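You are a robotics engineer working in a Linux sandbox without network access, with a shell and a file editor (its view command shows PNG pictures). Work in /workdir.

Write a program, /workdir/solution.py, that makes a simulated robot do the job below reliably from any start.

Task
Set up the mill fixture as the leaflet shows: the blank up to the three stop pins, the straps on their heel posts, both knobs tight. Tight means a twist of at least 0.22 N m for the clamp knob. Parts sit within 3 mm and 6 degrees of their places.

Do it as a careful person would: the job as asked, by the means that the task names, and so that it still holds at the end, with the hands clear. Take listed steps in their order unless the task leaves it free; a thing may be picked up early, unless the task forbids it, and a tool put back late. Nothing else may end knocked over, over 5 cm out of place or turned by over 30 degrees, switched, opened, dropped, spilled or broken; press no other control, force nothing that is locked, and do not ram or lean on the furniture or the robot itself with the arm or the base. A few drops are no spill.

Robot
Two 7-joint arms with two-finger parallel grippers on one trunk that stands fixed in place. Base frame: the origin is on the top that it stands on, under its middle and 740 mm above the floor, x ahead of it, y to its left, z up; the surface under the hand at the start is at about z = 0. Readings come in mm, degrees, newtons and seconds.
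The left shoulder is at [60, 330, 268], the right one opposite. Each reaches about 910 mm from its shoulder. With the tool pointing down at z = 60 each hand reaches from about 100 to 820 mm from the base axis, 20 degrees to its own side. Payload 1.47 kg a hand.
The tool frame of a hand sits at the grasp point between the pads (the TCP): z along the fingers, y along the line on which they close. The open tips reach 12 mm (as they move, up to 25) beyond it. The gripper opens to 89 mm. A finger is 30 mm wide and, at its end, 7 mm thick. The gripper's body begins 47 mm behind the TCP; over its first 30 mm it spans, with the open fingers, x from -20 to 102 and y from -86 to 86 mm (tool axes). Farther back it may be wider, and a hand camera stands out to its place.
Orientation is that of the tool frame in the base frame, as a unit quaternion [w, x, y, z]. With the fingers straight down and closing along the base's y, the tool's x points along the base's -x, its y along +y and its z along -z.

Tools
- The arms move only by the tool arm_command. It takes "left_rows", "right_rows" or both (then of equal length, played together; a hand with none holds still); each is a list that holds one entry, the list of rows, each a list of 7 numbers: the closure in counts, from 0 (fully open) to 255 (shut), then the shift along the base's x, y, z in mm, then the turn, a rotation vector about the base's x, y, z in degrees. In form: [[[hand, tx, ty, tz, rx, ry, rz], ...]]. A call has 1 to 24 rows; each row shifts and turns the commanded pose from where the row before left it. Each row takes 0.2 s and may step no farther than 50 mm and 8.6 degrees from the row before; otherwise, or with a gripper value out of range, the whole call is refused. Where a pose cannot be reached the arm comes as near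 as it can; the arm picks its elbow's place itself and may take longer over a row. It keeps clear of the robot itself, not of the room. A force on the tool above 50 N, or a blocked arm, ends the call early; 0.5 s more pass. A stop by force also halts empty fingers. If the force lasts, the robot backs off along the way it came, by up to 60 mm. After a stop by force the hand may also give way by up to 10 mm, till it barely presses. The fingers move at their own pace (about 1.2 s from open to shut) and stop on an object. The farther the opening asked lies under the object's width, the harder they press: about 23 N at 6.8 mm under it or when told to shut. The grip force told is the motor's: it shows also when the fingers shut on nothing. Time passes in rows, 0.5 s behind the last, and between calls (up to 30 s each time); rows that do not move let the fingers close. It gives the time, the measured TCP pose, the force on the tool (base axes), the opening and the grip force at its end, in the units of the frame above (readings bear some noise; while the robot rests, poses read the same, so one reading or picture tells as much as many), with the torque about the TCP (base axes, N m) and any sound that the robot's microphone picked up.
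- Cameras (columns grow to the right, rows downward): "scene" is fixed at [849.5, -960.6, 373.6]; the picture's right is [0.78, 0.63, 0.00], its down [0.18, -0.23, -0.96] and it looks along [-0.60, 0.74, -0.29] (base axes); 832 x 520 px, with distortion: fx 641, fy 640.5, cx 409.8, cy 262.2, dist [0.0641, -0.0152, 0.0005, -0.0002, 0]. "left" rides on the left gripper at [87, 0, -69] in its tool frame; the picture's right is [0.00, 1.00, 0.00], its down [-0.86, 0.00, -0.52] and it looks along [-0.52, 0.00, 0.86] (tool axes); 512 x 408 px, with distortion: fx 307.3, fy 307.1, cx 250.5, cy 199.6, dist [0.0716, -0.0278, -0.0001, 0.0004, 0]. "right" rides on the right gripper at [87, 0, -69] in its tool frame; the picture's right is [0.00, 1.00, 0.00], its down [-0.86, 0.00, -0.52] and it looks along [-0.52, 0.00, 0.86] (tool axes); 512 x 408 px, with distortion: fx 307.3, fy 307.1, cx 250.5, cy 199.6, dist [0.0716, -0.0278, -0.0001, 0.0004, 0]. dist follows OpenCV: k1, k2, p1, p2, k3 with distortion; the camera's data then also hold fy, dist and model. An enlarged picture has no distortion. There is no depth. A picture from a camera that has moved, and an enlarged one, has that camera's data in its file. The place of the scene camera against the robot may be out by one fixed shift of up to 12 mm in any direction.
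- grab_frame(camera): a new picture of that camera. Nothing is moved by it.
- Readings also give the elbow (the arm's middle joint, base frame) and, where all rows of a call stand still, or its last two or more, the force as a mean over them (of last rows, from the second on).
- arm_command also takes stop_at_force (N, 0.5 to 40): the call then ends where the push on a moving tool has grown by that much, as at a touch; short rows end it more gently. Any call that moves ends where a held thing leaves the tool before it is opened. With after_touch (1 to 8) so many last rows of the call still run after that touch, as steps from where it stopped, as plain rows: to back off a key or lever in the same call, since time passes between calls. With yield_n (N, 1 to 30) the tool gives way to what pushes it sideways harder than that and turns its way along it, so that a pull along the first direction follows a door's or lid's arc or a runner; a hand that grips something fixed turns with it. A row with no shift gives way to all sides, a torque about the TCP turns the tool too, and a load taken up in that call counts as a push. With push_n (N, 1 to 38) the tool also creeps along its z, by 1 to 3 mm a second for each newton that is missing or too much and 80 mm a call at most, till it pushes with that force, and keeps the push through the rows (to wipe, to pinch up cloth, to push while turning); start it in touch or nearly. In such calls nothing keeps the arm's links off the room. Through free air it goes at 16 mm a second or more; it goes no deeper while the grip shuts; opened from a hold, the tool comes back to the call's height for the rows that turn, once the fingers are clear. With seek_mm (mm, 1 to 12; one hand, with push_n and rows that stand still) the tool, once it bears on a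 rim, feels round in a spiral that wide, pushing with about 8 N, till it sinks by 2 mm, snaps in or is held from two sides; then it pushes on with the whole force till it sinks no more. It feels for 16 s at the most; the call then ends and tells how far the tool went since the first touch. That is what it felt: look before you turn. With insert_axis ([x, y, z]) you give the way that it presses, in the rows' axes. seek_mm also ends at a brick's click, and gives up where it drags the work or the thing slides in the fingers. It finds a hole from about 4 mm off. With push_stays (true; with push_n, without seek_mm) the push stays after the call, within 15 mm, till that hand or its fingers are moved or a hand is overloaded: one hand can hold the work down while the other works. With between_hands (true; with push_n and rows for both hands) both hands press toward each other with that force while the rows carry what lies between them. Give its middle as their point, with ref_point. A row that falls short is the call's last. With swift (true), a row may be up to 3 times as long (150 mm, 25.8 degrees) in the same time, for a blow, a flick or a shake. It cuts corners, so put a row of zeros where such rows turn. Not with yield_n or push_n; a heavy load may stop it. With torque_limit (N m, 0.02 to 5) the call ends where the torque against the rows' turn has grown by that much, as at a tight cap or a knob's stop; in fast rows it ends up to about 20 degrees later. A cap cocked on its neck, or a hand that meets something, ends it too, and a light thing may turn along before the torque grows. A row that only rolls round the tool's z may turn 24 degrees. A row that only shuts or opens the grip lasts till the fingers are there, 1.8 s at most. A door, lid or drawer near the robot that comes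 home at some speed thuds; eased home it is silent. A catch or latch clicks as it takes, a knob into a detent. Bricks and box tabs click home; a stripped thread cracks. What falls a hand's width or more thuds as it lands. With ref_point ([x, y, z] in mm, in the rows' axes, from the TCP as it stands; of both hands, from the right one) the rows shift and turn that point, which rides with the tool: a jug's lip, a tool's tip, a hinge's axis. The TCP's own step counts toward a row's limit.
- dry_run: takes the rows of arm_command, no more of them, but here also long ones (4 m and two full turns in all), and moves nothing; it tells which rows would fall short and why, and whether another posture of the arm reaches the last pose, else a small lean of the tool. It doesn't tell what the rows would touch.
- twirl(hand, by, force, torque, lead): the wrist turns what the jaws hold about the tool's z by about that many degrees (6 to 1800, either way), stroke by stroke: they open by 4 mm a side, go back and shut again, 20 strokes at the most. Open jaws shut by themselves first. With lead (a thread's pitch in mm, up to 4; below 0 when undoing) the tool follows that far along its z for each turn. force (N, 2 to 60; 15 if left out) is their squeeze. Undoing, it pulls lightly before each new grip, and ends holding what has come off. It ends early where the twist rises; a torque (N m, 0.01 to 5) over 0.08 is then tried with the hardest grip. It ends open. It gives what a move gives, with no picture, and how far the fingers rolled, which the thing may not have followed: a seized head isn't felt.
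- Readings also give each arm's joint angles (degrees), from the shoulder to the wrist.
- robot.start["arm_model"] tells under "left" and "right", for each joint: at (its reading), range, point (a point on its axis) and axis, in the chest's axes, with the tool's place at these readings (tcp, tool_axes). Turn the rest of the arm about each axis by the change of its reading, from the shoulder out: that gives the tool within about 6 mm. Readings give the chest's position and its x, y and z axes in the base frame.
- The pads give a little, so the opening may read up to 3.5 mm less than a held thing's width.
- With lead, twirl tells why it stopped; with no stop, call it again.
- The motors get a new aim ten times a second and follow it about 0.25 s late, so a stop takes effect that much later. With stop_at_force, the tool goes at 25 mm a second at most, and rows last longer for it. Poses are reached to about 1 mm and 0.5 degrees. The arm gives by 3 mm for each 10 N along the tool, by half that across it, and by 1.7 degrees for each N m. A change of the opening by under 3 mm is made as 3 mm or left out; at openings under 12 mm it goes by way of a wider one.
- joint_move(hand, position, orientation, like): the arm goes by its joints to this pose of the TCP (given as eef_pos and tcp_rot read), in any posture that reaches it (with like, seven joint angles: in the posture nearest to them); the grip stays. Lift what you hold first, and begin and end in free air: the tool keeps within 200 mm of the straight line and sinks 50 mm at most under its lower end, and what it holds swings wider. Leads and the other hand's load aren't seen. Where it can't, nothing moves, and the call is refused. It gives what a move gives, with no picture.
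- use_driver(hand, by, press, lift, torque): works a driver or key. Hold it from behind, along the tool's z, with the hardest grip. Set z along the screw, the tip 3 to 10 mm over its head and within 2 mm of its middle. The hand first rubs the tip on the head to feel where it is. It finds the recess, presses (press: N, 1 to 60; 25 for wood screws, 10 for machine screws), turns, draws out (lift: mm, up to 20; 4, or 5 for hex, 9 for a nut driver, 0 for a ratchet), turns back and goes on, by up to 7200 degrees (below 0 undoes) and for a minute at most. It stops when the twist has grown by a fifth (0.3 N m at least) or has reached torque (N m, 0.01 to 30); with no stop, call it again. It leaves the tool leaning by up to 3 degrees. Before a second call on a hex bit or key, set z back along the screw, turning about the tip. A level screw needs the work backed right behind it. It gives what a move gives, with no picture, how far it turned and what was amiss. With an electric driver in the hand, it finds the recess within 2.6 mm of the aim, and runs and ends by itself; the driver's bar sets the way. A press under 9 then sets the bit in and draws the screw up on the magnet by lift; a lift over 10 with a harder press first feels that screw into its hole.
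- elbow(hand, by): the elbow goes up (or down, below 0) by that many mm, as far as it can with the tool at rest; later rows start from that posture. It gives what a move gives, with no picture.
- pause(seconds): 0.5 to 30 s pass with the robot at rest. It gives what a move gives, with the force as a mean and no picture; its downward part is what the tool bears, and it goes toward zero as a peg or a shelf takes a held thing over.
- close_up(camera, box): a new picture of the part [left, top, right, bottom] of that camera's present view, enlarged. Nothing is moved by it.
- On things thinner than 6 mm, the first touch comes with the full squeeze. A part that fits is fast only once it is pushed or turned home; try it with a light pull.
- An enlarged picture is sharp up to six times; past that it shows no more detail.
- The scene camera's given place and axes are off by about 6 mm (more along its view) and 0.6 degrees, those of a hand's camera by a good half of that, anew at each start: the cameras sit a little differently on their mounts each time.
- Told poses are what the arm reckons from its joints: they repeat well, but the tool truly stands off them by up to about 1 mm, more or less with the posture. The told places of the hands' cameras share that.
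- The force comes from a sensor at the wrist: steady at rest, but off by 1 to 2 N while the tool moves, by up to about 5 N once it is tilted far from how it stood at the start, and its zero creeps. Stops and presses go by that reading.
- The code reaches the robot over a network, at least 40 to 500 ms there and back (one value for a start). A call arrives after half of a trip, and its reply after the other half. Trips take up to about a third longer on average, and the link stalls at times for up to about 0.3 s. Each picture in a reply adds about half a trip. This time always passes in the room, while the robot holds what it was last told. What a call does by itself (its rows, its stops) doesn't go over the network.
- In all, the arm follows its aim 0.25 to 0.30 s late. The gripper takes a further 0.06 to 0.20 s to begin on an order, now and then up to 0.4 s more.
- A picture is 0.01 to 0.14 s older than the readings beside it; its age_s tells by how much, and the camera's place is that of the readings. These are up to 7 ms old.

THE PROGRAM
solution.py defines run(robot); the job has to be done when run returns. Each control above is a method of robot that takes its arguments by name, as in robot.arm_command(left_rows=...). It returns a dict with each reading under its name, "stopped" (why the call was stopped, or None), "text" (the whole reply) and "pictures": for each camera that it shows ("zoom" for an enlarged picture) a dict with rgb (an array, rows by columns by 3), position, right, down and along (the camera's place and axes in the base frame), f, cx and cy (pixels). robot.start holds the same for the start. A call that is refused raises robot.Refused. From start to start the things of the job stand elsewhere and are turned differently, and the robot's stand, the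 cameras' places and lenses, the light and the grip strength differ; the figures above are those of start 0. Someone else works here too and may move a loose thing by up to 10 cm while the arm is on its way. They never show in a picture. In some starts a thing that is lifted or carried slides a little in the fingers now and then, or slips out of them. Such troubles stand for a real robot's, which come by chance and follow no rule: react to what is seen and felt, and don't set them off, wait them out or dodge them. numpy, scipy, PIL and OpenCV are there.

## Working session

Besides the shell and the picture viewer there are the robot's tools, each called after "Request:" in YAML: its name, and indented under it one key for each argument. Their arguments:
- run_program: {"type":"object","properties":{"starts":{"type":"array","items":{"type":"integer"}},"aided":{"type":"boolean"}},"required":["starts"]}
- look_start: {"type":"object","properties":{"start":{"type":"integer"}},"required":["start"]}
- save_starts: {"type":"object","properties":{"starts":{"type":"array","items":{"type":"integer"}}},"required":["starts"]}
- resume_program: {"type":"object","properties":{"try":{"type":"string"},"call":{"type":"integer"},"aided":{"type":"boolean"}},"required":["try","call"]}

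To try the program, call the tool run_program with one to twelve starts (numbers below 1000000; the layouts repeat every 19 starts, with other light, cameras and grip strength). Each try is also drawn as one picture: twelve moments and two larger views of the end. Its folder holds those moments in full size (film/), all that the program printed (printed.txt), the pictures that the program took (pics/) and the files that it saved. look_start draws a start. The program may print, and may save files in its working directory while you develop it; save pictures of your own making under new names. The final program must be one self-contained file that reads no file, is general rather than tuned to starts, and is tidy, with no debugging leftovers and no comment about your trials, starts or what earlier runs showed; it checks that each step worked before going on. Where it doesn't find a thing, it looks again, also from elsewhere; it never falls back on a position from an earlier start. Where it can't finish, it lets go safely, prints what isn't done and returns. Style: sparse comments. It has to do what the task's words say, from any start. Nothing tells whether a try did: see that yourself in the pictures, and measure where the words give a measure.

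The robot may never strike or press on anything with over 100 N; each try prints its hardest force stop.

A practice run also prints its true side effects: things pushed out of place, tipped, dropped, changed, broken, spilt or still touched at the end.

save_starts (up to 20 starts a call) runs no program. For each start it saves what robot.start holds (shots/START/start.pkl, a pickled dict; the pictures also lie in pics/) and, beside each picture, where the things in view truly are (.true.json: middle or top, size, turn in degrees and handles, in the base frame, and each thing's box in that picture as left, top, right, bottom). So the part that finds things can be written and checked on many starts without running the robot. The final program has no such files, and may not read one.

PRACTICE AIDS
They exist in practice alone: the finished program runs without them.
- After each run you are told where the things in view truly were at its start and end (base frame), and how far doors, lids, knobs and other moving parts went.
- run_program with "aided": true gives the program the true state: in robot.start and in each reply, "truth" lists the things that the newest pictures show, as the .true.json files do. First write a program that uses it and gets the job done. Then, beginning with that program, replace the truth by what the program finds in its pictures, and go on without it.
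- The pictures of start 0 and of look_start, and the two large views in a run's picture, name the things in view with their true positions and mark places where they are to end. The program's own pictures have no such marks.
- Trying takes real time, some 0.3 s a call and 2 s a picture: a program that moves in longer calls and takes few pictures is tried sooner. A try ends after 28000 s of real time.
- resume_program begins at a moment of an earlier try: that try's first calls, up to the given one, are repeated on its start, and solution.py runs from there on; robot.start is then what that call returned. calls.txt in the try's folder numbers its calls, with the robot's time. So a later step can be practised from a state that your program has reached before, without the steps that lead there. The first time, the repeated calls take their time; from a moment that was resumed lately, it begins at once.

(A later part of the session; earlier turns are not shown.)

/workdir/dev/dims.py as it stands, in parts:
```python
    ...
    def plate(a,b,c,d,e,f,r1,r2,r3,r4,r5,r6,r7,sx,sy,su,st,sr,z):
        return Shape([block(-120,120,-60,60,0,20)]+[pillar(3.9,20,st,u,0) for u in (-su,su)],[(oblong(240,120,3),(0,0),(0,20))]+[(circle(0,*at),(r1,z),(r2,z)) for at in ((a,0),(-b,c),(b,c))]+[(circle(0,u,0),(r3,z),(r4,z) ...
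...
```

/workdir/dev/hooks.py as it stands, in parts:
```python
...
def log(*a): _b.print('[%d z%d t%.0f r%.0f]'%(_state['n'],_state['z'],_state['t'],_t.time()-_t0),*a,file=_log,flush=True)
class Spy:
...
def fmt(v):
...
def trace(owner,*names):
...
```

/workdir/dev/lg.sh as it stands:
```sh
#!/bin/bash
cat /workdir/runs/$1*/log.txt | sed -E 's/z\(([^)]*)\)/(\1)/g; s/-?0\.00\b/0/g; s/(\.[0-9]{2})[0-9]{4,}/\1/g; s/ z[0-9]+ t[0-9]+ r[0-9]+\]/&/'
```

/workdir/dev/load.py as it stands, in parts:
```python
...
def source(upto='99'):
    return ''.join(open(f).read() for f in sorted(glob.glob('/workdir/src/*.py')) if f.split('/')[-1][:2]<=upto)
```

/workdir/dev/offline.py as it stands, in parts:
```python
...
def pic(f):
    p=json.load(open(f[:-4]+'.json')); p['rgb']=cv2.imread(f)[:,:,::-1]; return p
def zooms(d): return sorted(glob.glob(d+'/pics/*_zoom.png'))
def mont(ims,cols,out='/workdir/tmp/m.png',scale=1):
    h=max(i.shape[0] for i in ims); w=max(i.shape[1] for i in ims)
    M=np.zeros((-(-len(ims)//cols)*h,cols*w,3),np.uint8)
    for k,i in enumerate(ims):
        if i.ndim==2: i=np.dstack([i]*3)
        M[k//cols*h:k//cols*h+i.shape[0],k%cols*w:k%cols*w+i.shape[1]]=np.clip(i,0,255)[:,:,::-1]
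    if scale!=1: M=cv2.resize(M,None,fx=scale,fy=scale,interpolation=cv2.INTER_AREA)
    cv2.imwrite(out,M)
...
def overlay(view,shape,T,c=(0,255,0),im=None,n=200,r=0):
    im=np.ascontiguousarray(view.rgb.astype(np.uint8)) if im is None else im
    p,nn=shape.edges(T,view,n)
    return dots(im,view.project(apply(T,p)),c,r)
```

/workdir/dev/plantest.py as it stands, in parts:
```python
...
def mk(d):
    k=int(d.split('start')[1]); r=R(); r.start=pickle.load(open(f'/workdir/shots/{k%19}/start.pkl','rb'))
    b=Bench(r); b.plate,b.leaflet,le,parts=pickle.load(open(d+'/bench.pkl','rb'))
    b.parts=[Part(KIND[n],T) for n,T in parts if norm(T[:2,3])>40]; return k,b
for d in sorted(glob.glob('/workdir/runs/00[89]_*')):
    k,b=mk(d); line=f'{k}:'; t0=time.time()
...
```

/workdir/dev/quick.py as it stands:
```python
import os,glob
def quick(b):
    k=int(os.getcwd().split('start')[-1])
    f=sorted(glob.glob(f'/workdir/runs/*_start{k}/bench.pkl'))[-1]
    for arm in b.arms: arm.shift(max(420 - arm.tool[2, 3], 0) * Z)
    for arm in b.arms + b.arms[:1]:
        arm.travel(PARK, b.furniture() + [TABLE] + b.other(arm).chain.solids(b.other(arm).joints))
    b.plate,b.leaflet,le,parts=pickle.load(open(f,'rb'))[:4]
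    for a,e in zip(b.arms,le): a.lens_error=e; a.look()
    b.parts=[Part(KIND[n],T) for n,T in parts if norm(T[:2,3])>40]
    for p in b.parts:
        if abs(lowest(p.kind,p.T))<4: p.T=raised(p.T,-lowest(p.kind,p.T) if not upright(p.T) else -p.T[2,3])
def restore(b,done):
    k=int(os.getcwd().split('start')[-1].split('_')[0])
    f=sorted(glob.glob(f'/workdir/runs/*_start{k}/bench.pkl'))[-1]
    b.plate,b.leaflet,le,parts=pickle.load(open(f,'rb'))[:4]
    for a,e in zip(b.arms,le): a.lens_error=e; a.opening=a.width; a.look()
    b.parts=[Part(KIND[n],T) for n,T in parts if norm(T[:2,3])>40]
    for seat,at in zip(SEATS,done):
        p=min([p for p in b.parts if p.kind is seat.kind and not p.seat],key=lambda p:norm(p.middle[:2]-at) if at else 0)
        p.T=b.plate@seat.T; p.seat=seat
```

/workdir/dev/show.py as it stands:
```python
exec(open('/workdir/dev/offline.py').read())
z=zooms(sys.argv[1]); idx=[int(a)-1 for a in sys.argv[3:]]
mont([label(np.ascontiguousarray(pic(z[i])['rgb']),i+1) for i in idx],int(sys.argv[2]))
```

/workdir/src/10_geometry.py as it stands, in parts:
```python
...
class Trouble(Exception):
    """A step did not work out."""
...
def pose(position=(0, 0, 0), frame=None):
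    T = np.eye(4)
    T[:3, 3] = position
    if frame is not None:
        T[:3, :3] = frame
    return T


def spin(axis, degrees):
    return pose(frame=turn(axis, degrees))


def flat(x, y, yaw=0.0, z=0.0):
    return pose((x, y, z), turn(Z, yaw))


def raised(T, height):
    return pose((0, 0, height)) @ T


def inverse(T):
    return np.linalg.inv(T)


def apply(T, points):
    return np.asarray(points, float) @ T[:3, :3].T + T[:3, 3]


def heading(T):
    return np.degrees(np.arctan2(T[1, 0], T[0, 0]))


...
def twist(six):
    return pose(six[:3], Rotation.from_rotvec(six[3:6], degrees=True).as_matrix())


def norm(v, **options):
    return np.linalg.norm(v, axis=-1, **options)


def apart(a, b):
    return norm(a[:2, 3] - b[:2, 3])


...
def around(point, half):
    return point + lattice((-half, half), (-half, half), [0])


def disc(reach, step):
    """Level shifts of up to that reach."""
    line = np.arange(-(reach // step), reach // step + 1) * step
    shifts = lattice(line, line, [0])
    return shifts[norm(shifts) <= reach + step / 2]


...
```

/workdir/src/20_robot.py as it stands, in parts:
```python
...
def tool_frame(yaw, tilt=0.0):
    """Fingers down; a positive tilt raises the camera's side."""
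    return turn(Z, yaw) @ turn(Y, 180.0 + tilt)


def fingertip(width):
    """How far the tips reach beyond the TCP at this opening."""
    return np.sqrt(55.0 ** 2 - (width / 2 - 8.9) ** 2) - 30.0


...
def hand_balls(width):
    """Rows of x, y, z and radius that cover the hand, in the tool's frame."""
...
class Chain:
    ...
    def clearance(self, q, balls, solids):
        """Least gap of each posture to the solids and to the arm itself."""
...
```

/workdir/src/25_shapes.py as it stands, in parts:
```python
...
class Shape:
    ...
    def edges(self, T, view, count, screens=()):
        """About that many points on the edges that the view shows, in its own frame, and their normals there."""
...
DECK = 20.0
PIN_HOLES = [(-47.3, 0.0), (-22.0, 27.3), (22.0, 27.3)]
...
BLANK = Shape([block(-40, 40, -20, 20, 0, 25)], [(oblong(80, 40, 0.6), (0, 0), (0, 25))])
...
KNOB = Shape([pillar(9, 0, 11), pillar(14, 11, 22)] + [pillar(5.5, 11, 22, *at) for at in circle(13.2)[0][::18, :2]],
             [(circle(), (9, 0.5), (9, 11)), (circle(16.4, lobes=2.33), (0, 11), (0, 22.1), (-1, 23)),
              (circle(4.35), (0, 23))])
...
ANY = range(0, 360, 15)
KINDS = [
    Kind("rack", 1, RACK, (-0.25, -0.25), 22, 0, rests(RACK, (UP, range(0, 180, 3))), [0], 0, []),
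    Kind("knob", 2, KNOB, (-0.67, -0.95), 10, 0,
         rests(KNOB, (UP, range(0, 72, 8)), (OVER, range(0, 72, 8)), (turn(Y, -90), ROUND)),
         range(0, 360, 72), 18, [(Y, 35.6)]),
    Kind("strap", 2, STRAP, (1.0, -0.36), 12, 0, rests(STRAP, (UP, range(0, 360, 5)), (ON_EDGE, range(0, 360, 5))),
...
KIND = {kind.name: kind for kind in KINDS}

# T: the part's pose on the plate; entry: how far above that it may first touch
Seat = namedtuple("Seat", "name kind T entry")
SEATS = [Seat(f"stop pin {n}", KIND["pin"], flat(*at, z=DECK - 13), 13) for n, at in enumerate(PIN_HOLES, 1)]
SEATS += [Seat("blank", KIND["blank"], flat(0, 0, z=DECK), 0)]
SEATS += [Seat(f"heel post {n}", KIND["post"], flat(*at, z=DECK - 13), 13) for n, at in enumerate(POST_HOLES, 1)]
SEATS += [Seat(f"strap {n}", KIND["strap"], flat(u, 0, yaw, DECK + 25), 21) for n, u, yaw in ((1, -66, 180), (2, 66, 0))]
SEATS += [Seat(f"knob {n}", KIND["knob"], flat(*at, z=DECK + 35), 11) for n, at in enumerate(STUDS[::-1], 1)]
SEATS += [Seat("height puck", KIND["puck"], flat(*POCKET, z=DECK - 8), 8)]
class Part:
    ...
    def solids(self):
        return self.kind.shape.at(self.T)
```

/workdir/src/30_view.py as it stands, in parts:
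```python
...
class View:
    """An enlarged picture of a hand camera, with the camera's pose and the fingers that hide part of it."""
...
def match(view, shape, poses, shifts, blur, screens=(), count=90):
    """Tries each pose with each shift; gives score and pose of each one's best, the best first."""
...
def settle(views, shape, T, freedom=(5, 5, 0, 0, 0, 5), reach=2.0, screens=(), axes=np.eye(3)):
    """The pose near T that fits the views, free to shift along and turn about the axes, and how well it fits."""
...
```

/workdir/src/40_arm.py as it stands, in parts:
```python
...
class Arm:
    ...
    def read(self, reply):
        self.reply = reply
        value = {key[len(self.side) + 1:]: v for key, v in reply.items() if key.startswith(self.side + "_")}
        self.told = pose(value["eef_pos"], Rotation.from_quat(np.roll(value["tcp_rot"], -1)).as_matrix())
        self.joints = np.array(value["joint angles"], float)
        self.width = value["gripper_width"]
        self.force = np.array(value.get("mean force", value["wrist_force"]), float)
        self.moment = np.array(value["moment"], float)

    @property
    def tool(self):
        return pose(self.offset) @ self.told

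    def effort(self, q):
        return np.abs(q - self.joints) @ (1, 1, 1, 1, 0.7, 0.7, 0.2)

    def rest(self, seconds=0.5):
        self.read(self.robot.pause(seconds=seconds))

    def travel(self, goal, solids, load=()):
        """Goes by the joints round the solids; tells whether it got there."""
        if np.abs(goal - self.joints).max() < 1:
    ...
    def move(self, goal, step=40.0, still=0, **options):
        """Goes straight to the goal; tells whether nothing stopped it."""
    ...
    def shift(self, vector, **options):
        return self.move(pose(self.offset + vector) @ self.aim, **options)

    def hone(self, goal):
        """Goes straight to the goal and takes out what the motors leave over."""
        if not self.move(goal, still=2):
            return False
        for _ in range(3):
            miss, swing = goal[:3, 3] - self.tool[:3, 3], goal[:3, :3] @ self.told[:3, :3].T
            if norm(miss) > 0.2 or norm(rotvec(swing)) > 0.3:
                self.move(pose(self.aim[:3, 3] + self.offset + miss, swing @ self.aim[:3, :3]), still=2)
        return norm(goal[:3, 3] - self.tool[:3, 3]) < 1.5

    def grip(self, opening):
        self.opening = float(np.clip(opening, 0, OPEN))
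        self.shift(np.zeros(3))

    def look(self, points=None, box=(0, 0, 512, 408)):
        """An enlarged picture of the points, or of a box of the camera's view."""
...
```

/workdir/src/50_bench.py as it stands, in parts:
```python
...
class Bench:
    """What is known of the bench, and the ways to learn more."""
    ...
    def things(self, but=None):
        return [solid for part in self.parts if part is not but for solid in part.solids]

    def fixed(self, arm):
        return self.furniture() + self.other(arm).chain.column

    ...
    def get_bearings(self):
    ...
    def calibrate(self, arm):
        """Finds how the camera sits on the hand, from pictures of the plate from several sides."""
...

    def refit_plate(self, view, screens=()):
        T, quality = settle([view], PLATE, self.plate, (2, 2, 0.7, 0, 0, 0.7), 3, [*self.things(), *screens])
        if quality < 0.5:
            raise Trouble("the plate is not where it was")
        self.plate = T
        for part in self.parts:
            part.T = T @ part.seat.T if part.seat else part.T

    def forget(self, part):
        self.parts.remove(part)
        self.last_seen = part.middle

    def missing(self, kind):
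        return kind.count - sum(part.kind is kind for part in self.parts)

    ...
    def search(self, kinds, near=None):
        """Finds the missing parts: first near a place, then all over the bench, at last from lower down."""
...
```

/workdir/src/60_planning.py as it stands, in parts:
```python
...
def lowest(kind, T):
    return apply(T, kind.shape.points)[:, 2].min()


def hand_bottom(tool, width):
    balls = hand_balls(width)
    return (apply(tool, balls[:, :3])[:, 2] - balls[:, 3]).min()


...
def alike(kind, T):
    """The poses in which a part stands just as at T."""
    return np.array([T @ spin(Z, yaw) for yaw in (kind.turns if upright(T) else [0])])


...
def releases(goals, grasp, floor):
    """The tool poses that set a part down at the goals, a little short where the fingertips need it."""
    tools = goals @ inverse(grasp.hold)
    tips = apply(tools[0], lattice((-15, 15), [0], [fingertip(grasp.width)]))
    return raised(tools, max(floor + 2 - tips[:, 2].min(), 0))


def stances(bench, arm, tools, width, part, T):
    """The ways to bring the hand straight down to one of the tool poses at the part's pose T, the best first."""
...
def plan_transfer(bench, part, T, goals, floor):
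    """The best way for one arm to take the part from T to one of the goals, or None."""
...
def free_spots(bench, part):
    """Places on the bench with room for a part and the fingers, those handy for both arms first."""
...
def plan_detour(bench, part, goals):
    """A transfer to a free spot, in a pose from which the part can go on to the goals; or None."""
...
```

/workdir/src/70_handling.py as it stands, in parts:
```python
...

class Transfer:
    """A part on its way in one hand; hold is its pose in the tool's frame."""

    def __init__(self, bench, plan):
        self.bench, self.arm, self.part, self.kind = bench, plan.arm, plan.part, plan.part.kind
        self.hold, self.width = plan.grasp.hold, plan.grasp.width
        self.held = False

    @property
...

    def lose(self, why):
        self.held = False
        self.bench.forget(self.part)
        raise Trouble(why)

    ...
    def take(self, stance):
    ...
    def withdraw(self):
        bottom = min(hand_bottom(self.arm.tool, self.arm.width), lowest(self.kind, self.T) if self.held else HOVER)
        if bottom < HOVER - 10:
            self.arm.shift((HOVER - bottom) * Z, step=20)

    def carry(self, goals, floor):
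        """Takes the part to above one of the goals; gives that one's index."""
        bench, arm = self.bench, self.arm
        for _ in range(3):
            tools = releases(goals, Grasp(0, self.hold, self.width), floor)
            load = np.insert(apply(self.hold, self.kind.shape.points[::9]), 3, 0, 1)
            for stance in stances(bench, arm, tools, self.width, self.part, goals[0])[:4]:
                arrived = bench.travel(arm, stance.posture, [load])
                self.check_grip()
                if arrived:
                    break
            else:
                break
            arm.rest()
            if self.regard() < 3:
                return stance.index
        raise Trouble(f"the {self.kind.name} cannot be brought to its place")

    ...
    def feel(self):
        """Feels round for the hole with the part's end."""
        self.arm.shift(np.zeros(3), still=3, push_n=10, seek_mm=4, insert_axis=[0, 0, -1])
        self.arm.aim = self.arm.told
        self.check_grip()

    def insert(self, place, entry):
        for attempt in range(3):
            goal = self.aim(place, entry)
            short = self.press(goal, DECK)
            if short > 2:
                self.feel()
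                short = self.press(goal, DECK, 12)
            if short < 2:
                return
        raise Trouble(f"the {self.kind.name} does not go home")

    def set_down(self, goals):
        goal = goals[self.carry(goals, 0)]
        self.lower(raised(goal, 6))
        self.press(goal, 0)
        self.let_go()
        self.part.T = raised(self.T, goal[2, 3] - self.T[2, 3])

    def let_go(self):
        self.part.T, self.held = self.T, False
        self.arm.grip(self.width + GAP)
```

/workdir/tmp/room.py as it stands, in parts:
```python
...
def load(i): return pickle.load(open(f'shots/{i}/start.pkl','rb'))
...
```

```bash
cd /workdir; python3 - <<'E'
s=open('src/40_arm.py').read()
s=s.replace('''    def hone(self, goal):''','''    def roll(self, degrees, centre, rise=0.0):
        """Turns the tool about the plumb line through a point, clockwise from above."""
        pieces = int(abs(degrees) // (168 if norm(centre[:2] - self.tool[:2, 3]) < 1 else 42)) + 1
        step = pose(centre + rise / pieces * Z) @ spin(Z, -degrees / pieces) @ pose(-centre)
        return all(self.move(step @ pose(self.offset) @ self.aim) for _ in range(pieces))

    def twirl(self, degrees, lead, torque):
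        """Tells whether the twist rose to that torque."""
        self.read(self.robot.twirl(hand=self.side, by=degrees, lead=lead, torque=torque))
        self.aim, self.opening = self.told, self.width
        return "rose to the torque" in (self.reply["stopped"] or "")

    def hone(self, goal):''')
open('src/40_arm.py','w').write(s)

s=open('src/70_handling.py').read()
s=s.replace('''            if short > 2:
                self.feel()''','''            if short > 1.2:
                self.feel()''').replace("for attempt in range(3):","for _ in range(3):")
s=s.replace('''    def let_go(self):''','''    def put_aside(self):
        """Sets the part down on a free spot, in the way of resting that is nearest to how it hangs."""
        rest = max(self.kind.rests, key=lambda rest: rest[2, :3] @ self.T[2, :3])
        for spot in free_spots(self.bench, self.part):
            goals = np.array([flat(*spot, yaw) @ rest for yaw in ANY])
            if stances(self.bench, self.arm, releases(goals, self.grasp, 0), self.width, self.part, goals[0]):
                return self.set_down(goals)
        raise Trouble(f"there is no room to set the {self.kind.name} down")

    def let_go(self):''')
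s=s.replace("Grasp(0, self.hold, self.width)","self.grasp")
s=s.replace('''    def lose(self, why):''','''    @property
    def grasp(self):
        return Grasp(0, self.hold, self.width)

    def lose(self, why):''')
s=s.replace('''        bottom = min(hand_bottom(self.arm.tool, self.arm.width), lowest(self.kind, self.T) if self.held else HOVER)
        if bottom < HOVER - 10:
            self.arm.shift((HOVER - bottom) * Z, step=20)
''','''        withdraw(self.arm, lowest(self.kind, self.T) if self.held else HOVER)
''')
s=s.replace('''class Transfer:''','''def withdraw(arm, load_bottom=HOVER):
    """Lifts the hand straight up, clear of all that may lie on the bench."""
    bottom = min(hand_bottom(arm.tool, arm.width), load_bottom)
    if bottom < HOVER - 10:
        arm.shift((HOVER - bottom) * Z, step=20)


class Transfer:''')
open('src/70_handling.py','w').write(s)
s=open('src/25_shapes.py').read()
s=s.replace('''# T: the part's pose on the plate; entry: how far above that it may first touch
Seat = namedtuple("Seat", "name kind T entry")
SEATS = [Seat(f"stop pin {n}", KIND["pin"], flat(*at, z=DECK - 13), 13) for n, at in enumerate(PIN_HOLES, 1)]
SEATS += [Seat("blank", KIND["blank"], flat(0, 0, z=DECK), 0)]
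''','''# T: the part's pose on the plate; start: where it is let go, against that; entry: how far above there it may touch
Seat = namedtuple("Seat", "name kind T entry start", defaults=[pose()])
SEATS = [Seat(f"stop pin {n}", KIND["pin"], flat(*at, z=DECK - 13), 13) for n, at in enumerate(PIN_HOLES, 1)]
SEATS += [Seat("blank", KIND["blank"], flat(-0.3, 0.3, z=DECK), 0, flat(4, -13))]
''').replace('''flat(*at, z=DECK + 35), 11) for n''','''flat(*at, z=DECK + 35), 3, pose(8 * Z)) for n''')
open('src/25_shapes.py','w').write(s)
E
cat > src/80_job.py <<'E'
# ---------------------------------------------------------------- the job

PITCH = 1.25
TWIST = 0.32


class Job:
    def __init__(self, robot):
        self.bench = Bench(robot)
        self.transfer = None
        self.done = []

    def choose(self, kind, places):
        """The best transfer of a loose part to one of the places, or else a step towards it."""
        bench = self.bench
        if bench.missing(kind):
            bench.search([kind], bench.last_seen)
        loose = [part for part in bench.parts if part.kind is kind and not part.seat]
        goals = bench.plate @ places
        plans = list(filter(None, (plan_transfer(bench, part, part.T, goals, DECK) for part in loose)))
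        if plans:
            return min(plans, key=lambda plan: plan.cost)
        neighbours = [other for other in bench.parts if other.kind.pinches and not other.seat
                      and any(0 < apart(other.T, part.T) < 100 for part in loose)]
        for part in loose + sorted(neighbours, key=lambda other: min(apart(other.T, part.T) for part in loose)):
            plan = plan_detour(bench, part, goals if part.kind is kind else None)
            if plan:
                return plan
        raise Trouble(f"no {kind.name} was found within reach")

    def bring(self, seat):
        """Brings a part to the seat and gives it, or None if it has only come a step nearer."""
        places = alike(seat.kind, seat.start @ seat.T)
        plan = self.choose(seat.kind, places)
        transfer = self.transfer = Transfer(self.bench, plan)
        transfer.take(plan.pick)
        if not plan.floor:
            return transfer.set_down(plan.goals)
        transfer.insert(places[transfer.carry(plan.goals, DECK)], seat.entry)
        if seat.kind.shape is KNOB:
            transfer.arm.roll(min(160 - transfer.arm.joints[6], 80), transfer.T[:3, 3], -1.2)
        transfer.let_go()
        transfer.part.seat = seat
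        return transfer.part

    def offset(self, arm, part):
        """How a part stands against its seat, along the plate's axes; it is forgotten if it is not seen there."""
        bench, kind, shape = self.bench, part.kind, part.kind.shape
        view = arm.look(around(apply(bench.plate @ part.seat.T, shape.middle), max(shape.radius + 12, 40)))
        bench.refit_plate(view)
        home = bench.plate @ part.seat.T
        screens = bench.screens(view, part.middle, shape.radius + 10, part)
        yaws = range(0, 72, 4) if shape is KNOB else range(-8, 9, 2) if shape is BLANK else [0]
        shifts = disc(16, 0.8) if shape is BLANK else np.outer(np.arange(-2, 14, 0.5), Z)
        free = (2, 2, 0, 0, 0, 2) if shape is BLANK else (0.4, 0.4, 2, 1, 1, 2 * (len(kind.turns) < 12))
        fits = [settle([view], shape, T, free, 1, screens)
                for _, T in match(view, shape, [home @ spin(Z, yaw) for yaw in yaws], shifts, 0.5, screens)[:2]]
        T, quality = max(fits, key=lambda fit: fit[1], default=(home, 0))
        log('offset', part.seat.name, fmt(inverse(home) @ T), quality)
        if quality < 0.45:
            bench.forget(part)
            raise Trouble(f"the {kind.name} is not seen in its place")
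        return apply(inverse(bench.plate), T[:3, 3]) - part.seat.T[:3, 3]

    def station(self, tools, width, part):
        """Brings an open hand down to one of the tool poses on the plate; gives its arm and that pose."""
        bench = self.bench
        for arm in bench.arms:
            withdraw(arm)
        options = [(arm, stance) for arm in bench.arms
                   for stance in stances(bench, arm, bench.plate @ tools, width - GAP, part, part.T)]
        for arm, stance in sorted(options, key=lambda option: option[1].cost + option[0].effort(option[1].posture) / 8)[:4]:
            arm.grip(width)
            if bench.travel(arm, stance.posture) and arm.move(raised(stance.tool, 25), still=2, stop_at_force=7):
                bench.refit_plate(arm.look(around(part.middle, 60)))
                if arm.move(bench.plate @ tools[stance.index], still=2, stop_at_force=7):
                    return arm, bench.plate @ tools[stance.index]
            withdraw(arm)
        raise Trouble(f"the hand found no way to the {part.kind.name}")

    def push_home(self, blank):
        """Pushes the blank with one pad up to the side pins, and draws it along them to the end pin."""
        span = 76
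        at = (3, span / 2 - 38, DECK + 8 + fingertip(span))
        arm, _ = self.station(np.array([pose(at, tool_frame(yaw)) for yaw in (0, 180)]), span, blank)
        along, across = self.bench.plate[:3, :2].T
        arm.shift(24 * across, step=1.5, stop_at_force=5)
        arm.shift(1.5 * across)
        arm.shift(-9 * along, step=0.8)
        log('pushed', fmt(inverse(self.bench.plate) @ arm.tool), arm.force @ self.bench.plate[:3, :3])
        arm.shift(1.5 * along - 6 * across, step=3, still=2)
        if norm(self.offset(arm, blank)) > 1.5:
            raise Trouble("the blank is not up to the pins")

    def tighten(self, knob):
        """Runs the knob down, in strokes that the wrist has room for, till it takes the twist."""
        bench, span = self.bench, 50
        tools = np.array([pose(knob.seat.T[:3, 3] + 36 * Z, tool_frame(yaw)) for yaw in ANY])
        arm, tool = self.station(tools, span, knob)
        log('knob at', self.offset(arm, knob))
        rolls = np.arange(-160, 161, 10)
        other, balls = bench.other(arm), hand_balls(span + 8)
        room = arm.chain.clearance(arm.joints + np.outer(rolls - arm.joints[6], np.eye(7)[6]), balls[balls[:, 3] > 15],
                                   bench.fixed(arm) + other.chain.solids(other.joints))
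        first = max(rolls[(room < 8) & (rolls < arm.joints[6])], default=-160) + 10
        stroke = float(min(rolls[(room < 8) & (rolls > arm.joints[6])], default=160) - 10 - first)
        log('stroke', first, stroke)
        for _ in range(int(3600 / max(stroke, 60))):
            arm.move(pose(tool[:3, 3], tool_frame(heading(arm.tool) + 180)))
            arm.roll(first - arm.joints[6], tool[:3, 3])
            arm.hone(pose(tool[:3, 3], tool_frame(heading(arm.tool) + 180)))
            tight = arm.twirl(stroke, PITCH, TWIST)
            log(fmt(inverse(bench.plate) @ arm.tool), arm.joints)
            if tight:
                break
        if self.offset(arm, knob)[2] > 1.5 or not tight:
            raise Trouble("the knob is not down tight")

    def finish(self, part):
        if part.kind.shape is BLANK:
            self.push_home(part)
        elif part.kind.shape is KNOB:
            self.tighten(part)
        elif norm(self.offset(self.transfer.arm, part)) > 2.5:
            part.seat = None
            raise Trouble(f"the {part.kind.name} is not home")
        part.T = self.bench.plate @ part.seat.T

    def clear(self):
        """Leaves both hands empty and raised."""
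        transfer = self.transfer
        for _ in range(2):
            if transfer and transfer.held:
                try:
                    transfer.withdraw()
                    transfer.put_aside()
                except Trouble as trouble:
                    print(trouble)
        for arm in self.bench.arms:
            withdraw(arm)

    def fill(self, seat):
        for _ in range(10):
            try:
                part = next((part for part in self.bench.parts if part.seat is seat), None) or self.bring(seat)
                if part:
                    self.finish(part)
                    self.done.append(seat.name)
                    return
            except Trouble as trouble:
                print(f"{seat.name}: {trouble}")
            finally:
                self.clear()
        raise Trouble(f"gave up on the {seat.name}")

    def work(self):
        bench = self.bench
        bench.get_bearings()
        for arm in bench.arms[::-1]:
            bench.calibrate(arm)
        bench.search(KINDS)
        for seat in SEATS:
            self.fill(seat)


def run(robot):
    job = Job(robot)
    try:
        job.work()
    except (Trouble, robot.Refused) as trouble:
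        print(trouble)
    left = [seat.name for seat in SEATS if seat.name not in job.done]
    print("Not done: " + ", ".join(left) if left else "The fixture is set up.")
E
python3 - <<'E'
s=open('/workdir/src/50_bench.py').read()
s=s.replace('''        self.plate = T
        for part in self.parts:
            part.T = T @ part.seat.T if part.seat else part.T
''','''        for part in self.parts:
            if part.seat:
                part.T = T @ inverse(self.plate) @ part.T
        self.plate = T
''').replace("def refit_plate(self, view, screens=()):","def refit_plate(self, view):").replace("3, [*self.things(), *screens])","3, self.things())")
open('/workdir/src/50_bench.py','w').write(s)
E
cat > dev/main.py <<'E'
import sys,pickle; sys.path.insert(0,'/workdir/dev')
import load; exec(load.source('80')); exec(open('/workdir/dev/hooks.py').read()); exec(open('/workdir/dev/quick.py').read())
trace(Transfer,'take','press','feel','set_down','put_aside'); trace(Job,'fill'); trace(Bench,'search','identify')
_settle=settle
def _refit(f):
    def g(self,view,part,*a):
        b=part.T; r=f(self,view,part,*a); log('refit',fmt(part),'moved %.1f'%norm(b[:3,3]-part.T[:3,3]),r); return r
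    return g
Bench.refit=_refit(Bench.refit)
_print=print
def print(*a): log('PRINT',*a); _print(*a)
_run=run
QUICK=globals().get('QUICK',False)
def _work(self):
    b=self.bench; k=int(os.getcwd().split('start')[-1])
    if QUICK and glob.glob(f'/workdir/runs/*_start{k}/bench.pkl'): quick(b)
    else:
        b.get_bearings()
        for arm in b.arms[::-1]: b.calibrate(arm)
        b.search(KINDS)
        pickle.dump((b.plate,b.leaflet,[a.lens_error for a in b.arms],[(p.kind.name,p.T) for p in b.parts]),open('bench.pkl','wb'))
    for p in b.parts: log(fmt(p))
    for seat in SEATS: self.fill(seat)
Job.work=_work
def run(robot): _run(Spy(robot))
E
echo "QUICK=True; exec(open('/workdir/dev/main.py').read())" > solution.py
```

```text
(no output)
```

Request:
run_program:
  starts: [5,7]

```text
start 5: the program ran to its end; ended at 221 s after 143 calls; force stops 0; side effects: none; picture: runs/017_start5/film.png
truly, at the start (base frame, mm): stop pin middle [241.0, -67.0, 16.0], turned 172.0 degrees; stop pin middle [421.0, -4.0, 16.0], turned 160.0 degrees; stop pin middle [188.0, -103.0, 16.0], turned 115.0 degrees; heel post middle [537.0, -103.0, 23.0], turned -53.0 degrees; heel post middle [311.0, 88.0, 23.0], turned -161.0 degrees; aluminium blank middle [359.0, -359.0, 13.0], turned 85.0 degrees; strap clamp middle [643.0, -289.0, 5.0], turned -119.0 degrees; strap clamp middle [606.0, -201.0, 5.0], turned -28.0 degrees; height puck middle [462.0, -72.0, 19.0], turned -30.0 degrees; clamp knob middle [412.0, -100.0, 12.0], turned 115.0 degrees; clamp knob middle [508.0, -519.0, 12.0], turned 40.0 degrees; fixture leaflet middle [625.0, -4.0, 133.0], turned -46.0 degrees; pin rack middle [267.0, -1.0, 11.0], turned -45.0 degrees
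truly, at the end (base frame, mm): stop pin middle [420.0, -186.0, 23.0], turned 113.0 degrees; stop pin middle [451.0, -217.0, 23.0], turned 130.0 degrees; stop pin middle [382.0, -187.0, 23.0], turned 144.0 degrees; heel post middle [537.0, -103.0, 23.0], turned -53.0 degrees; aluminium blank middle [410.0, -233.0, 33.0], turned 135.0 degrees; strap clamp middle [643.0, -289.0, 5.0], turned -119.0 degrees; strap clamp middle [606.0, -201.0, 5.0], turned -28.0 degrees; height puck middle [462.0, -72.0, 19.0], turned -30.0 degrees; clamp knob middle [412.0, -100.0, 12.0], turned 115.0 degrees; clamp knob middle [508.0, -519.0, 12.0], turned 40.0 degrees; pin rack middle [267.0, -1.0, 11.0], turned -45.0 degrees; fixture leaflet middle [625.0, -4.0, 133.0], turned -46.0 degrees
blank: the hand found no way to the blank
blank: the hand found no way to the blank
blank: the hand found no way to the blank
blank: the hand found no way to the blank
blank: the hand found no way to the blank
blank: the hand found no way to the blank
blank: the hand found no way to the blank
blank: the hand found no way to the blank
blank: the hand found no way to the blank
blank: the hand found no way to the blank
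gave up on the blank
Not done: blank, heel post 1, heel post 2, strap 1, strap 2, knob 1, knob 2, height puck

start 7: the program ran to its end; ended at 297 s after 236 calls; force stops 0; side effects: none; picture: runs/017_start7/film.png
truly, at the start (base frame, mm): stop pin middle [317.0, 285.0, 16.0], turned 93.0 degrees; stop pin middle [464.0, 362.0, 16.0], turned -142.0 degrees; stop pin middle [561.0, 239.0, 7.0], turned 49.0 degrees; heel post middle [583.0, 442.0, 23.0], turned 15.0 degrees; heel post middle [681.0, 386.0, 9.0], turned -135.0 degrees; aluminium blank middle [718.0, 577.0, 13.0], turned -37.0 degrees; strap clamp middle [294.0, 34.0, 5.0], turned -111.0 degrees; strap clamp middle [233.0, 275.0, 5.0], turned 83.0 degrees; height puck middle [711.0, 436.0, 19.0], turned 13.0 degrees; clamp knob middle [191.0, 42.0, 12.0], turned -103.0 degrees; clamp knob middle [163.0, -26.0, 12.0], turned -56.0 degrees; fixture leaflet middle [534.0, -23.0, 133.0], turned -129.0 degrees
truly, at the end (base frame, mm): stop pin middle [449.0, 254.0, 23.0], turned -23.0 degrees; stop pin middle [451.0, 217.0, 23.0], turned 52.0 degrees; stop pin middle [258.0, -80.0, 7.0], turned 138.0 degrees; heel post middle [583.0, 442.0, 23.0], turned 15.0 degrees; heel post middle [681.0, 386.0, 9.0], turned -135.0 degrees; aluminium blank middle [718.0, 577.0, 13.0], turned -37.0 degrees; strap clamp middle [294.0, 34.0, 5.0], turned -111.0 degrees; strap clamp middle [233.0, 275.0, 5.0], turned 83.0 degrees; height puck middle [711.0, 436.0, 19.0], turned 13.0 degrees; clamp knob middle [191.0, 42.0, 12.0], turned -103.0 degrees; clamp knob middle [163.0, -26.0, 12.0], turned -56.0 degrees; fixture leaflet middle [534.0, -23.0, 133.0], turned -129.0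 degrees; spares carton middle [232.0, -486.0, 30.0], turned -137.0 degrees
stop pin 3: the pin is no longer there
stop pin 3: the pin is no longer there
stop pin 3: the pin is no longer there
stop pin 3: the pin is no longer there
stop pin 3: the pin is no longer there
stop pin 3: the pin is no longer there
stop pin 3: the pin is no longer there
stop pin 3: the pin is no longer there
stop pin 3: the pin is no longer there
gave up on the stop pin 3
Not done: stop pin 3, blank, heel post 1, heel post 2, strap 1, strap 2, knob 1, knob 2, height puck
```

```bash
cd /workdir; dev/lg.sh 017_start5 | tail -n +13 | grep -v regard | cut -c1-170 | head -32; echo; dev/lg.sh 017_start7 | tail -n +13 | grep -v regard | cut -c1-190 | head -40
```

```text
[13 z3 t23 r20] refit pin<187.6 -103.7 0.0 y0.0 (0 0 1.00)> moved 1.2 True
[15 z4 t28 r24] refit pin<187.6 -104.1 0.0 y0.0 (0 0 1.00)> moved 0.4 True
[25 z5 t42 r35] take st0<188.6 -103.0 41.0 y-75.0 (0 0 -1.00)> -> None
[37 z8 t61 r55] press <382.0 -188.1 6.7 y29.5 (0 0 1.00)> 20 -> 0.35
[39 z9 t62 r56] offset stop pin 1 <-0.2 -0.3 0.1 y-0.0 (0 0 1.00)> 0.78
[40 z9 t64 r58] fill stop pin 1 -> None
[47 z10 t76 r67] refit pin<239.5 -66.7 0.0 y0.0 (0 0 1.00)> moved 2.0 True
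[49 z11 t81 r71] refit pin<239.8 -66.7 0.0 y0.0 (0 0 1.00)> moved 0.3 True
[59 z12 t95 r82] take st0<241.4 -67.4 41.0 y60.0 (0 0 -1.00)> -> None
[70 z15 t114 r102] press <418.8 -185.5 6.8 y-59.6 (0 0 1.00)> 20 -> 0.36
[72 z16 t115 r104] offset stop pin 2 <-0.2 -0.1 -0.1 y-0.0 (0 0.01 1.00)> 0.84
[73 z16 t117 r105] fill stop pin 2 -> None
[80 z17 t126 r113] refit pin<421.4 -5.7 0.0 y0.0 (0 0 1.00)> moved 1.3 True
[82 z18 t131 r116] refit pin<421.7 -5.8 0.0 y0.0 (0 0 1.00)> moved 0.4 True
[92 z19 t145 r128] take st0<422.6 -6.2 41.0 y-45.0 (0 0 -1.00)> -> None
[106 z22 t166 r151]   stopped arm_command stopped in row 8 (left hand): touch
[106 z22 t166 r151] press <450.1 -218.0 6.7 y-30.4 (0 0 1.00)> 20 -> 11.18
[107 z22 t169 r155]   stopped arm_command stopped in row 4 (left hand): it sank and bears again, or is held from two sides
[107 z22 t169 r155]   text arm_command left_mean force: [-1.48, 1.59, 5.32] | left_gripper_width: 14.0 | right_mean force: [0.11, 0.26, -0.21] | right_gripper_width: 23.5
[107 z22 t169 r155] feel -> None
[108 z22 t170 r156] press <450.1 -218.0 6.7 y-30.4 (0 0 1.00)> 20 12 -> -0.12
[110 z23 t171 r158] offset stop pin 3 <-0.2 0.5 -0.2 y0.0 (0.01 0 1.00)> 0.79
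[111 z23 t173 r159] fill stop pin 3 -> None
[118 z24 t184 r167] refit blank<357.9 -358.7 0.0 y85.5 (0 0 1.00)> moved 1.9 True
[120 z25 t188 r171] refit blank<357.9 -358.5 0.0 y85.8 (0 0 1.00)> moved 0.2 True
[130 z26 t203 r183] take st2<357.7 -360.6 26.9 y-95.0 (0 0 -1.00)> -> None
[141 z29 t218 r199]   stopped arm_command stopped in row 4 (right hand): touch
[141 z29 t218 r199] press <408.8 -232.7 19.3 y135.3 (0 0 1.00)> 20 -> 0.62
[143 z29 t221 r200] PRINT blank: the hand found no way to the blank
[143 z29 t221 r200] PRINT blank: the hand found no way to the blank
[143 z29 t221 r200] PRINT blank: the hand found no way to the blank
[143 z29 t221 r200] PRINT blank: the hand found no way to the blank

[13 z3 t19 r15] refit pin<316.8 284.8 0.0 y-0.1 (0 0 1.00)> moved 0.5 True
[15 z4 t23 r19] refit pin<317.2 284.6 0.0 y-0.1 (0 0 1.00)> moved 0.4 True
[25 z5 t35 r29] take st0<317.3 284.7 41.0 y-15.1 (0 0 -1.00)> -> None
[36 z8 t53 r48]   stopped arm_command stopped in row 15 (left hand): touch
[36 z8 t53 r48] press <449.2 254.1 6.7 y-120.0 (0 0 1.00)> 20 -> 1.31
[37 z8 t60 r56]   stopped arm_command stopped in row 4 (left hand): it sank and bears again, or is held from two sides
[37 z8 t60 r56]   text arm_command left_mean force: [-1.65, 0.86, 7.55] | left_gripper_width: 13.6 | right_mean force: [0.06, -0.06, 0.03] | right_gripper_width: 88.8 | the left tool went si
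[37 z8 t60 r56] feel -> None
[38 z8 t61 r57] press <449.2 254.1 6.7 y-120.0 (0 0 1.00)> 20 12 -> 0.91
[40 z9 t62 r59] offset stop pin 1 <-0.1 -0.0 0.1 y0.0 (0.01 0 1.00)> 0.79
[41 z9 t64 r60] fill stop pin 1 -> None
[45 z10 t71 r66] refit pin<464.5 361.8 0.0 y0.1 (0 0 1.00)> moved 0.6 True
[47 z11 t76 r69] refit pin<464.4 361.7 0.0 y0.1 (0 0 1.00)> moved 0.1 True
[57 z12 t88 r79] take st13<464.3 361.3 41.0 y75.1 (0 0 -1.00)> -> None
[68 z15 t106 r97] press <450.5 216.8 6.8 y-164.8 (0 0 1.00)> 20 -> 0.04
[70 z16 t107 r98] offset stop pin 2 <-0.5 -0.0 -0.1 y-0.0 (0.01 0 1.00)> 0.84
[71 z16 t109 r99] fill stop pin 2 -> None
[75 z17 t116 r105] refit pin<549.4 249.8 7.0 y-41.5 (0.75 -0.66 0)> moved 0.8 True
[77 z18 t121 r108] refit pin<549.3 249.8 7.0 y-41.6 (0.75 -0.66 0)> moved 0.1 True
[87 z19 t133 r118] take st3<568.0 233.4 27.5 y138.6 (0 0 -1.00)> -> None
[92 z20 t146 r134] press <247.1 -91.9 7.0 y48.6 (0.66 0.75 0)> 0 -> 0.09
[93 z20 t147 r135] set_down arr(1, 4, 4) -> None
[99 z21 t154 r141] refit pin<247.1 -92.2 7.0 y94.8 (0.66 0.75 0)> moved 0.0 False
[99 z21 t154 r141] take st17<271.8 -63.9 27.5 y-131.2 (-0.57 -0.65 -0.50)> TROUBLE the pin is no longer there
[99 z21 t154 r141] PRINT stop pin 3: the pin is no longer there
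[104 z23 t158 r147] identify View pin [260.5 -73.9  15.5] 17.97 -> (<249.5 -92.8 7.0 y52.1 (0.61 0.79 0)>, 0.36)
[105 z24 t158 r148] identify View pin [215.6  45.6  15.5] 17.97 -> (<211.2 67.1 7.0 y-134.8 (-0.70 -0.71 0)>, 0.07)
[109 z26 t165 r154] identify View pin [ 356.4 -150.6   15.5] 17.97 -> (None, 0)
[110 z27 t165 r155] identify View pin [ 192.4 -477.2   15.5] 17.97 -> (<207.4 -465.4 7.0 y-137.3 (-0.74 -0.68 0)>, 0.40)
[111 z28 t165 r156] identify View pin [ 219.  -453.8   15.5] 17.97 -> (<239.4 -450.9 7.0 y169.2 (-0.98 0.19 0)>, 0.37)
[112 z29 t165 r157] identify View pin [ 439.3 -148.1   15.5] 17.97 -> (None, 0)
[113 z30 t165 r158] identify View pin [ 404.  -190.1   15.5] 17.97 -> (None, 0)
[114 z31 t165 r159] identify View pin [ 290.3 -459.9   15.5] 17.97 -> (<312.4 -475.1 7.0 y-171.3 (-0.99 -0.15 0)>, 0.23)
[119 z33 t174 r166] identify View pin [44.9 79.6 15.5] 17.97 -> (<61.1 88.1 7.0 y-158.4 (-0.93 -0.37 0)>, 0.49)
[120 z34 t174 r167] identify View pin [50.5 31.7 15.5] 17.97 -> (None, 0)
[121 z35 t174 r168] identify View pin [52.4 14.5 15.5] 17.97 -> (<62.7 28.2 7.0 y-157.7 (-0.93 -0.38 0)>, 0.16)
[122 z36 t174 r169] identify View pin [-15.3 -48.3  15.5] 17.97 -> (<-23.5 -36.4 7.0 y20.0 (0.94 0.34 0)>, 0)
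[123 z37 t174 r170] identify View pin [  3.2 -55.7  15.5] 17.97 -> (None, 0)
[124 z38 t174 r171] identify View pin [ 48.5 -30.   15.5] 17.97 -> (None, 0)
[128 z40 t181 r176] identify View pin [263.3 -74.7  15.5] 17.97 -> (<248.2 -91.2 7.0 y48.3 (0.67 0.75 0)>, 0.81)
```

```bash
cd /workdir; python3 dev/show.py runs/017_start7 3 17 19 20 21 23 40
```

```text
(no output)
```

View /workdir/tmp/m.png

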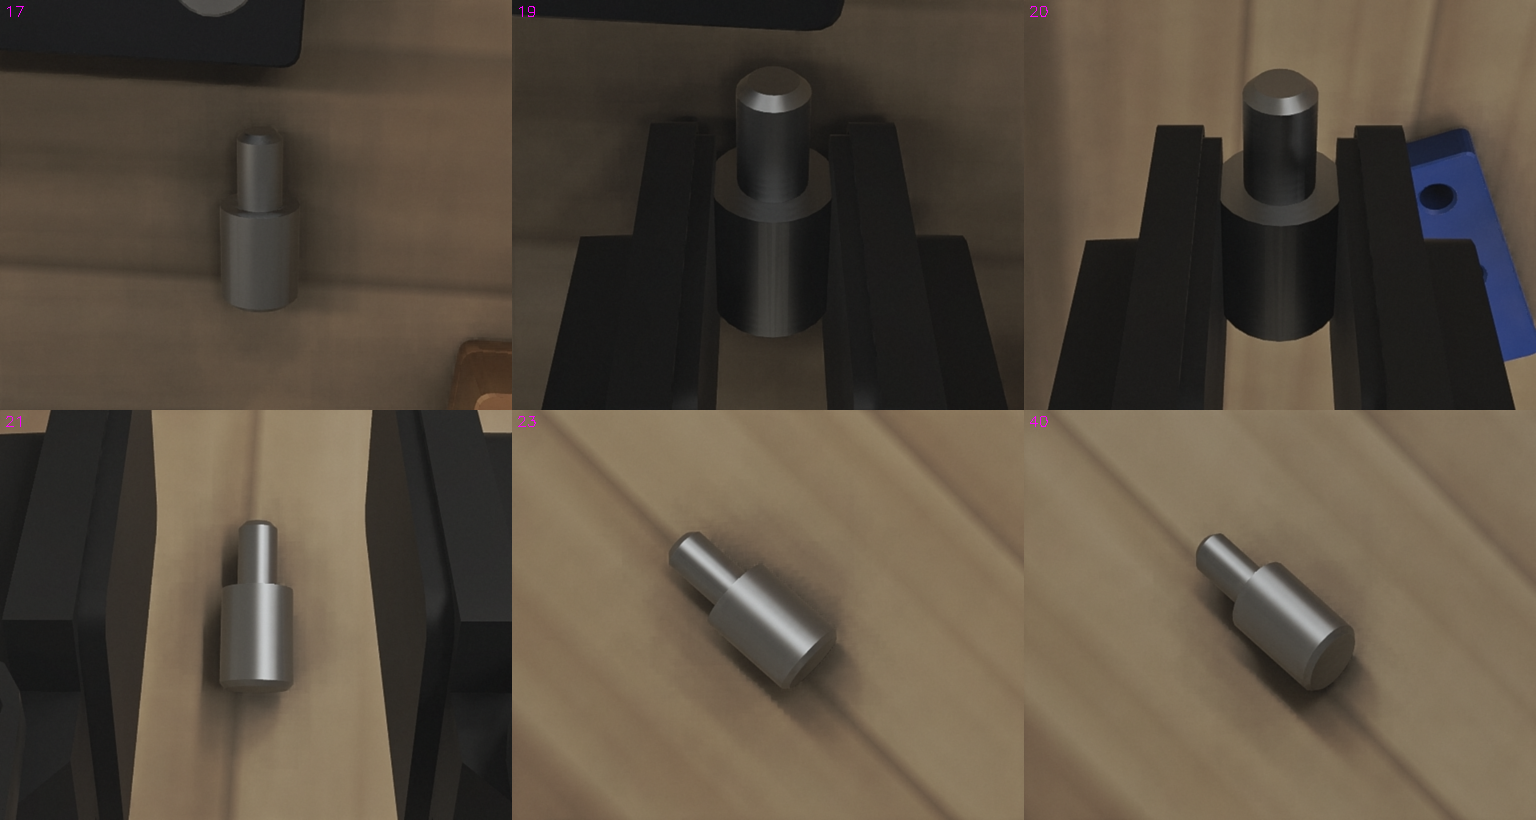

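```bash
cd /workdir/tmp; cat > /tmp/b.py <<'E'
src=open('/workdir/dev/plantest.py').read().split('for d in')[0]; exec(src)
k,b=mk('/workdir/runs/008_start7'); z=zooms('/workdir/runs/017_start7')
b.parts=[p for p in b.parts if p.kind.name!='pin']
T0=pose((247.1,-92.2,7))@spin(Z,48.6)@spin(Y,90)
ims=[]
for n,w in ((21,23),(23,23)):
    p=pic(z[n-1]); side=0 if p.get('camera','')=='left' or 1 else 1
    for side in (0,1):
        v=View(p,b.arms[side].lens_error,w)
        T,q=settle([v],PIN,T0,(3,3,0,0,0,4),2); print(n,side,fmt(T),q,len(PIN.edges(T,v,100)[0]))
        ims.append(overlay(v,PIN,T))
        f=match(v,PIN,[T0],disc(9,.75),.5); print([(round(s,2),fmt(t)) for s,t in f])
        ims[-1]=overlay(v,PIN,f[0][1],(255,0,0),ims[-1]) if f else ims[-1]
mont(ims,2)
E
python3 /tmp/b.py
```

```text
21 0 <245.6 -91.6 7.0 y48.0 z(0.67 0.74 0.00)> 0.5888907644813233 100
[(np.float64(0.4), '<247.8 -94.5 7.0 y48.6 z(0.66 0.75 0.00)>')]
21 1 <245.6 -91.6 7.0 y48.0 z(0.67 0.74 0.00)> 0.5888907644813233 100
[(np.float64(0.4), '<247.8 -94.5 7.0 y48.6 z(0.66 0.75 0.00)>')]
23 0 <246.0 -91.7 7.0 y52.2 z(0.61 0.79 0.00)> 0.34327478439343523 100
[(np.float64(0.37), '<246.3 -92.2 7.0 y48.6 z(0.66 0.75 0.00)>')]
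23 1 <246.0 -91.7 7.0 y52.2 z(0.61 0.79 0.00)> 0.34327478439343523 100
[(np.float64(0.37), '<246.3 -92.2 7.0 y48.6 z(0.66 0.75 0.00)>')]
```

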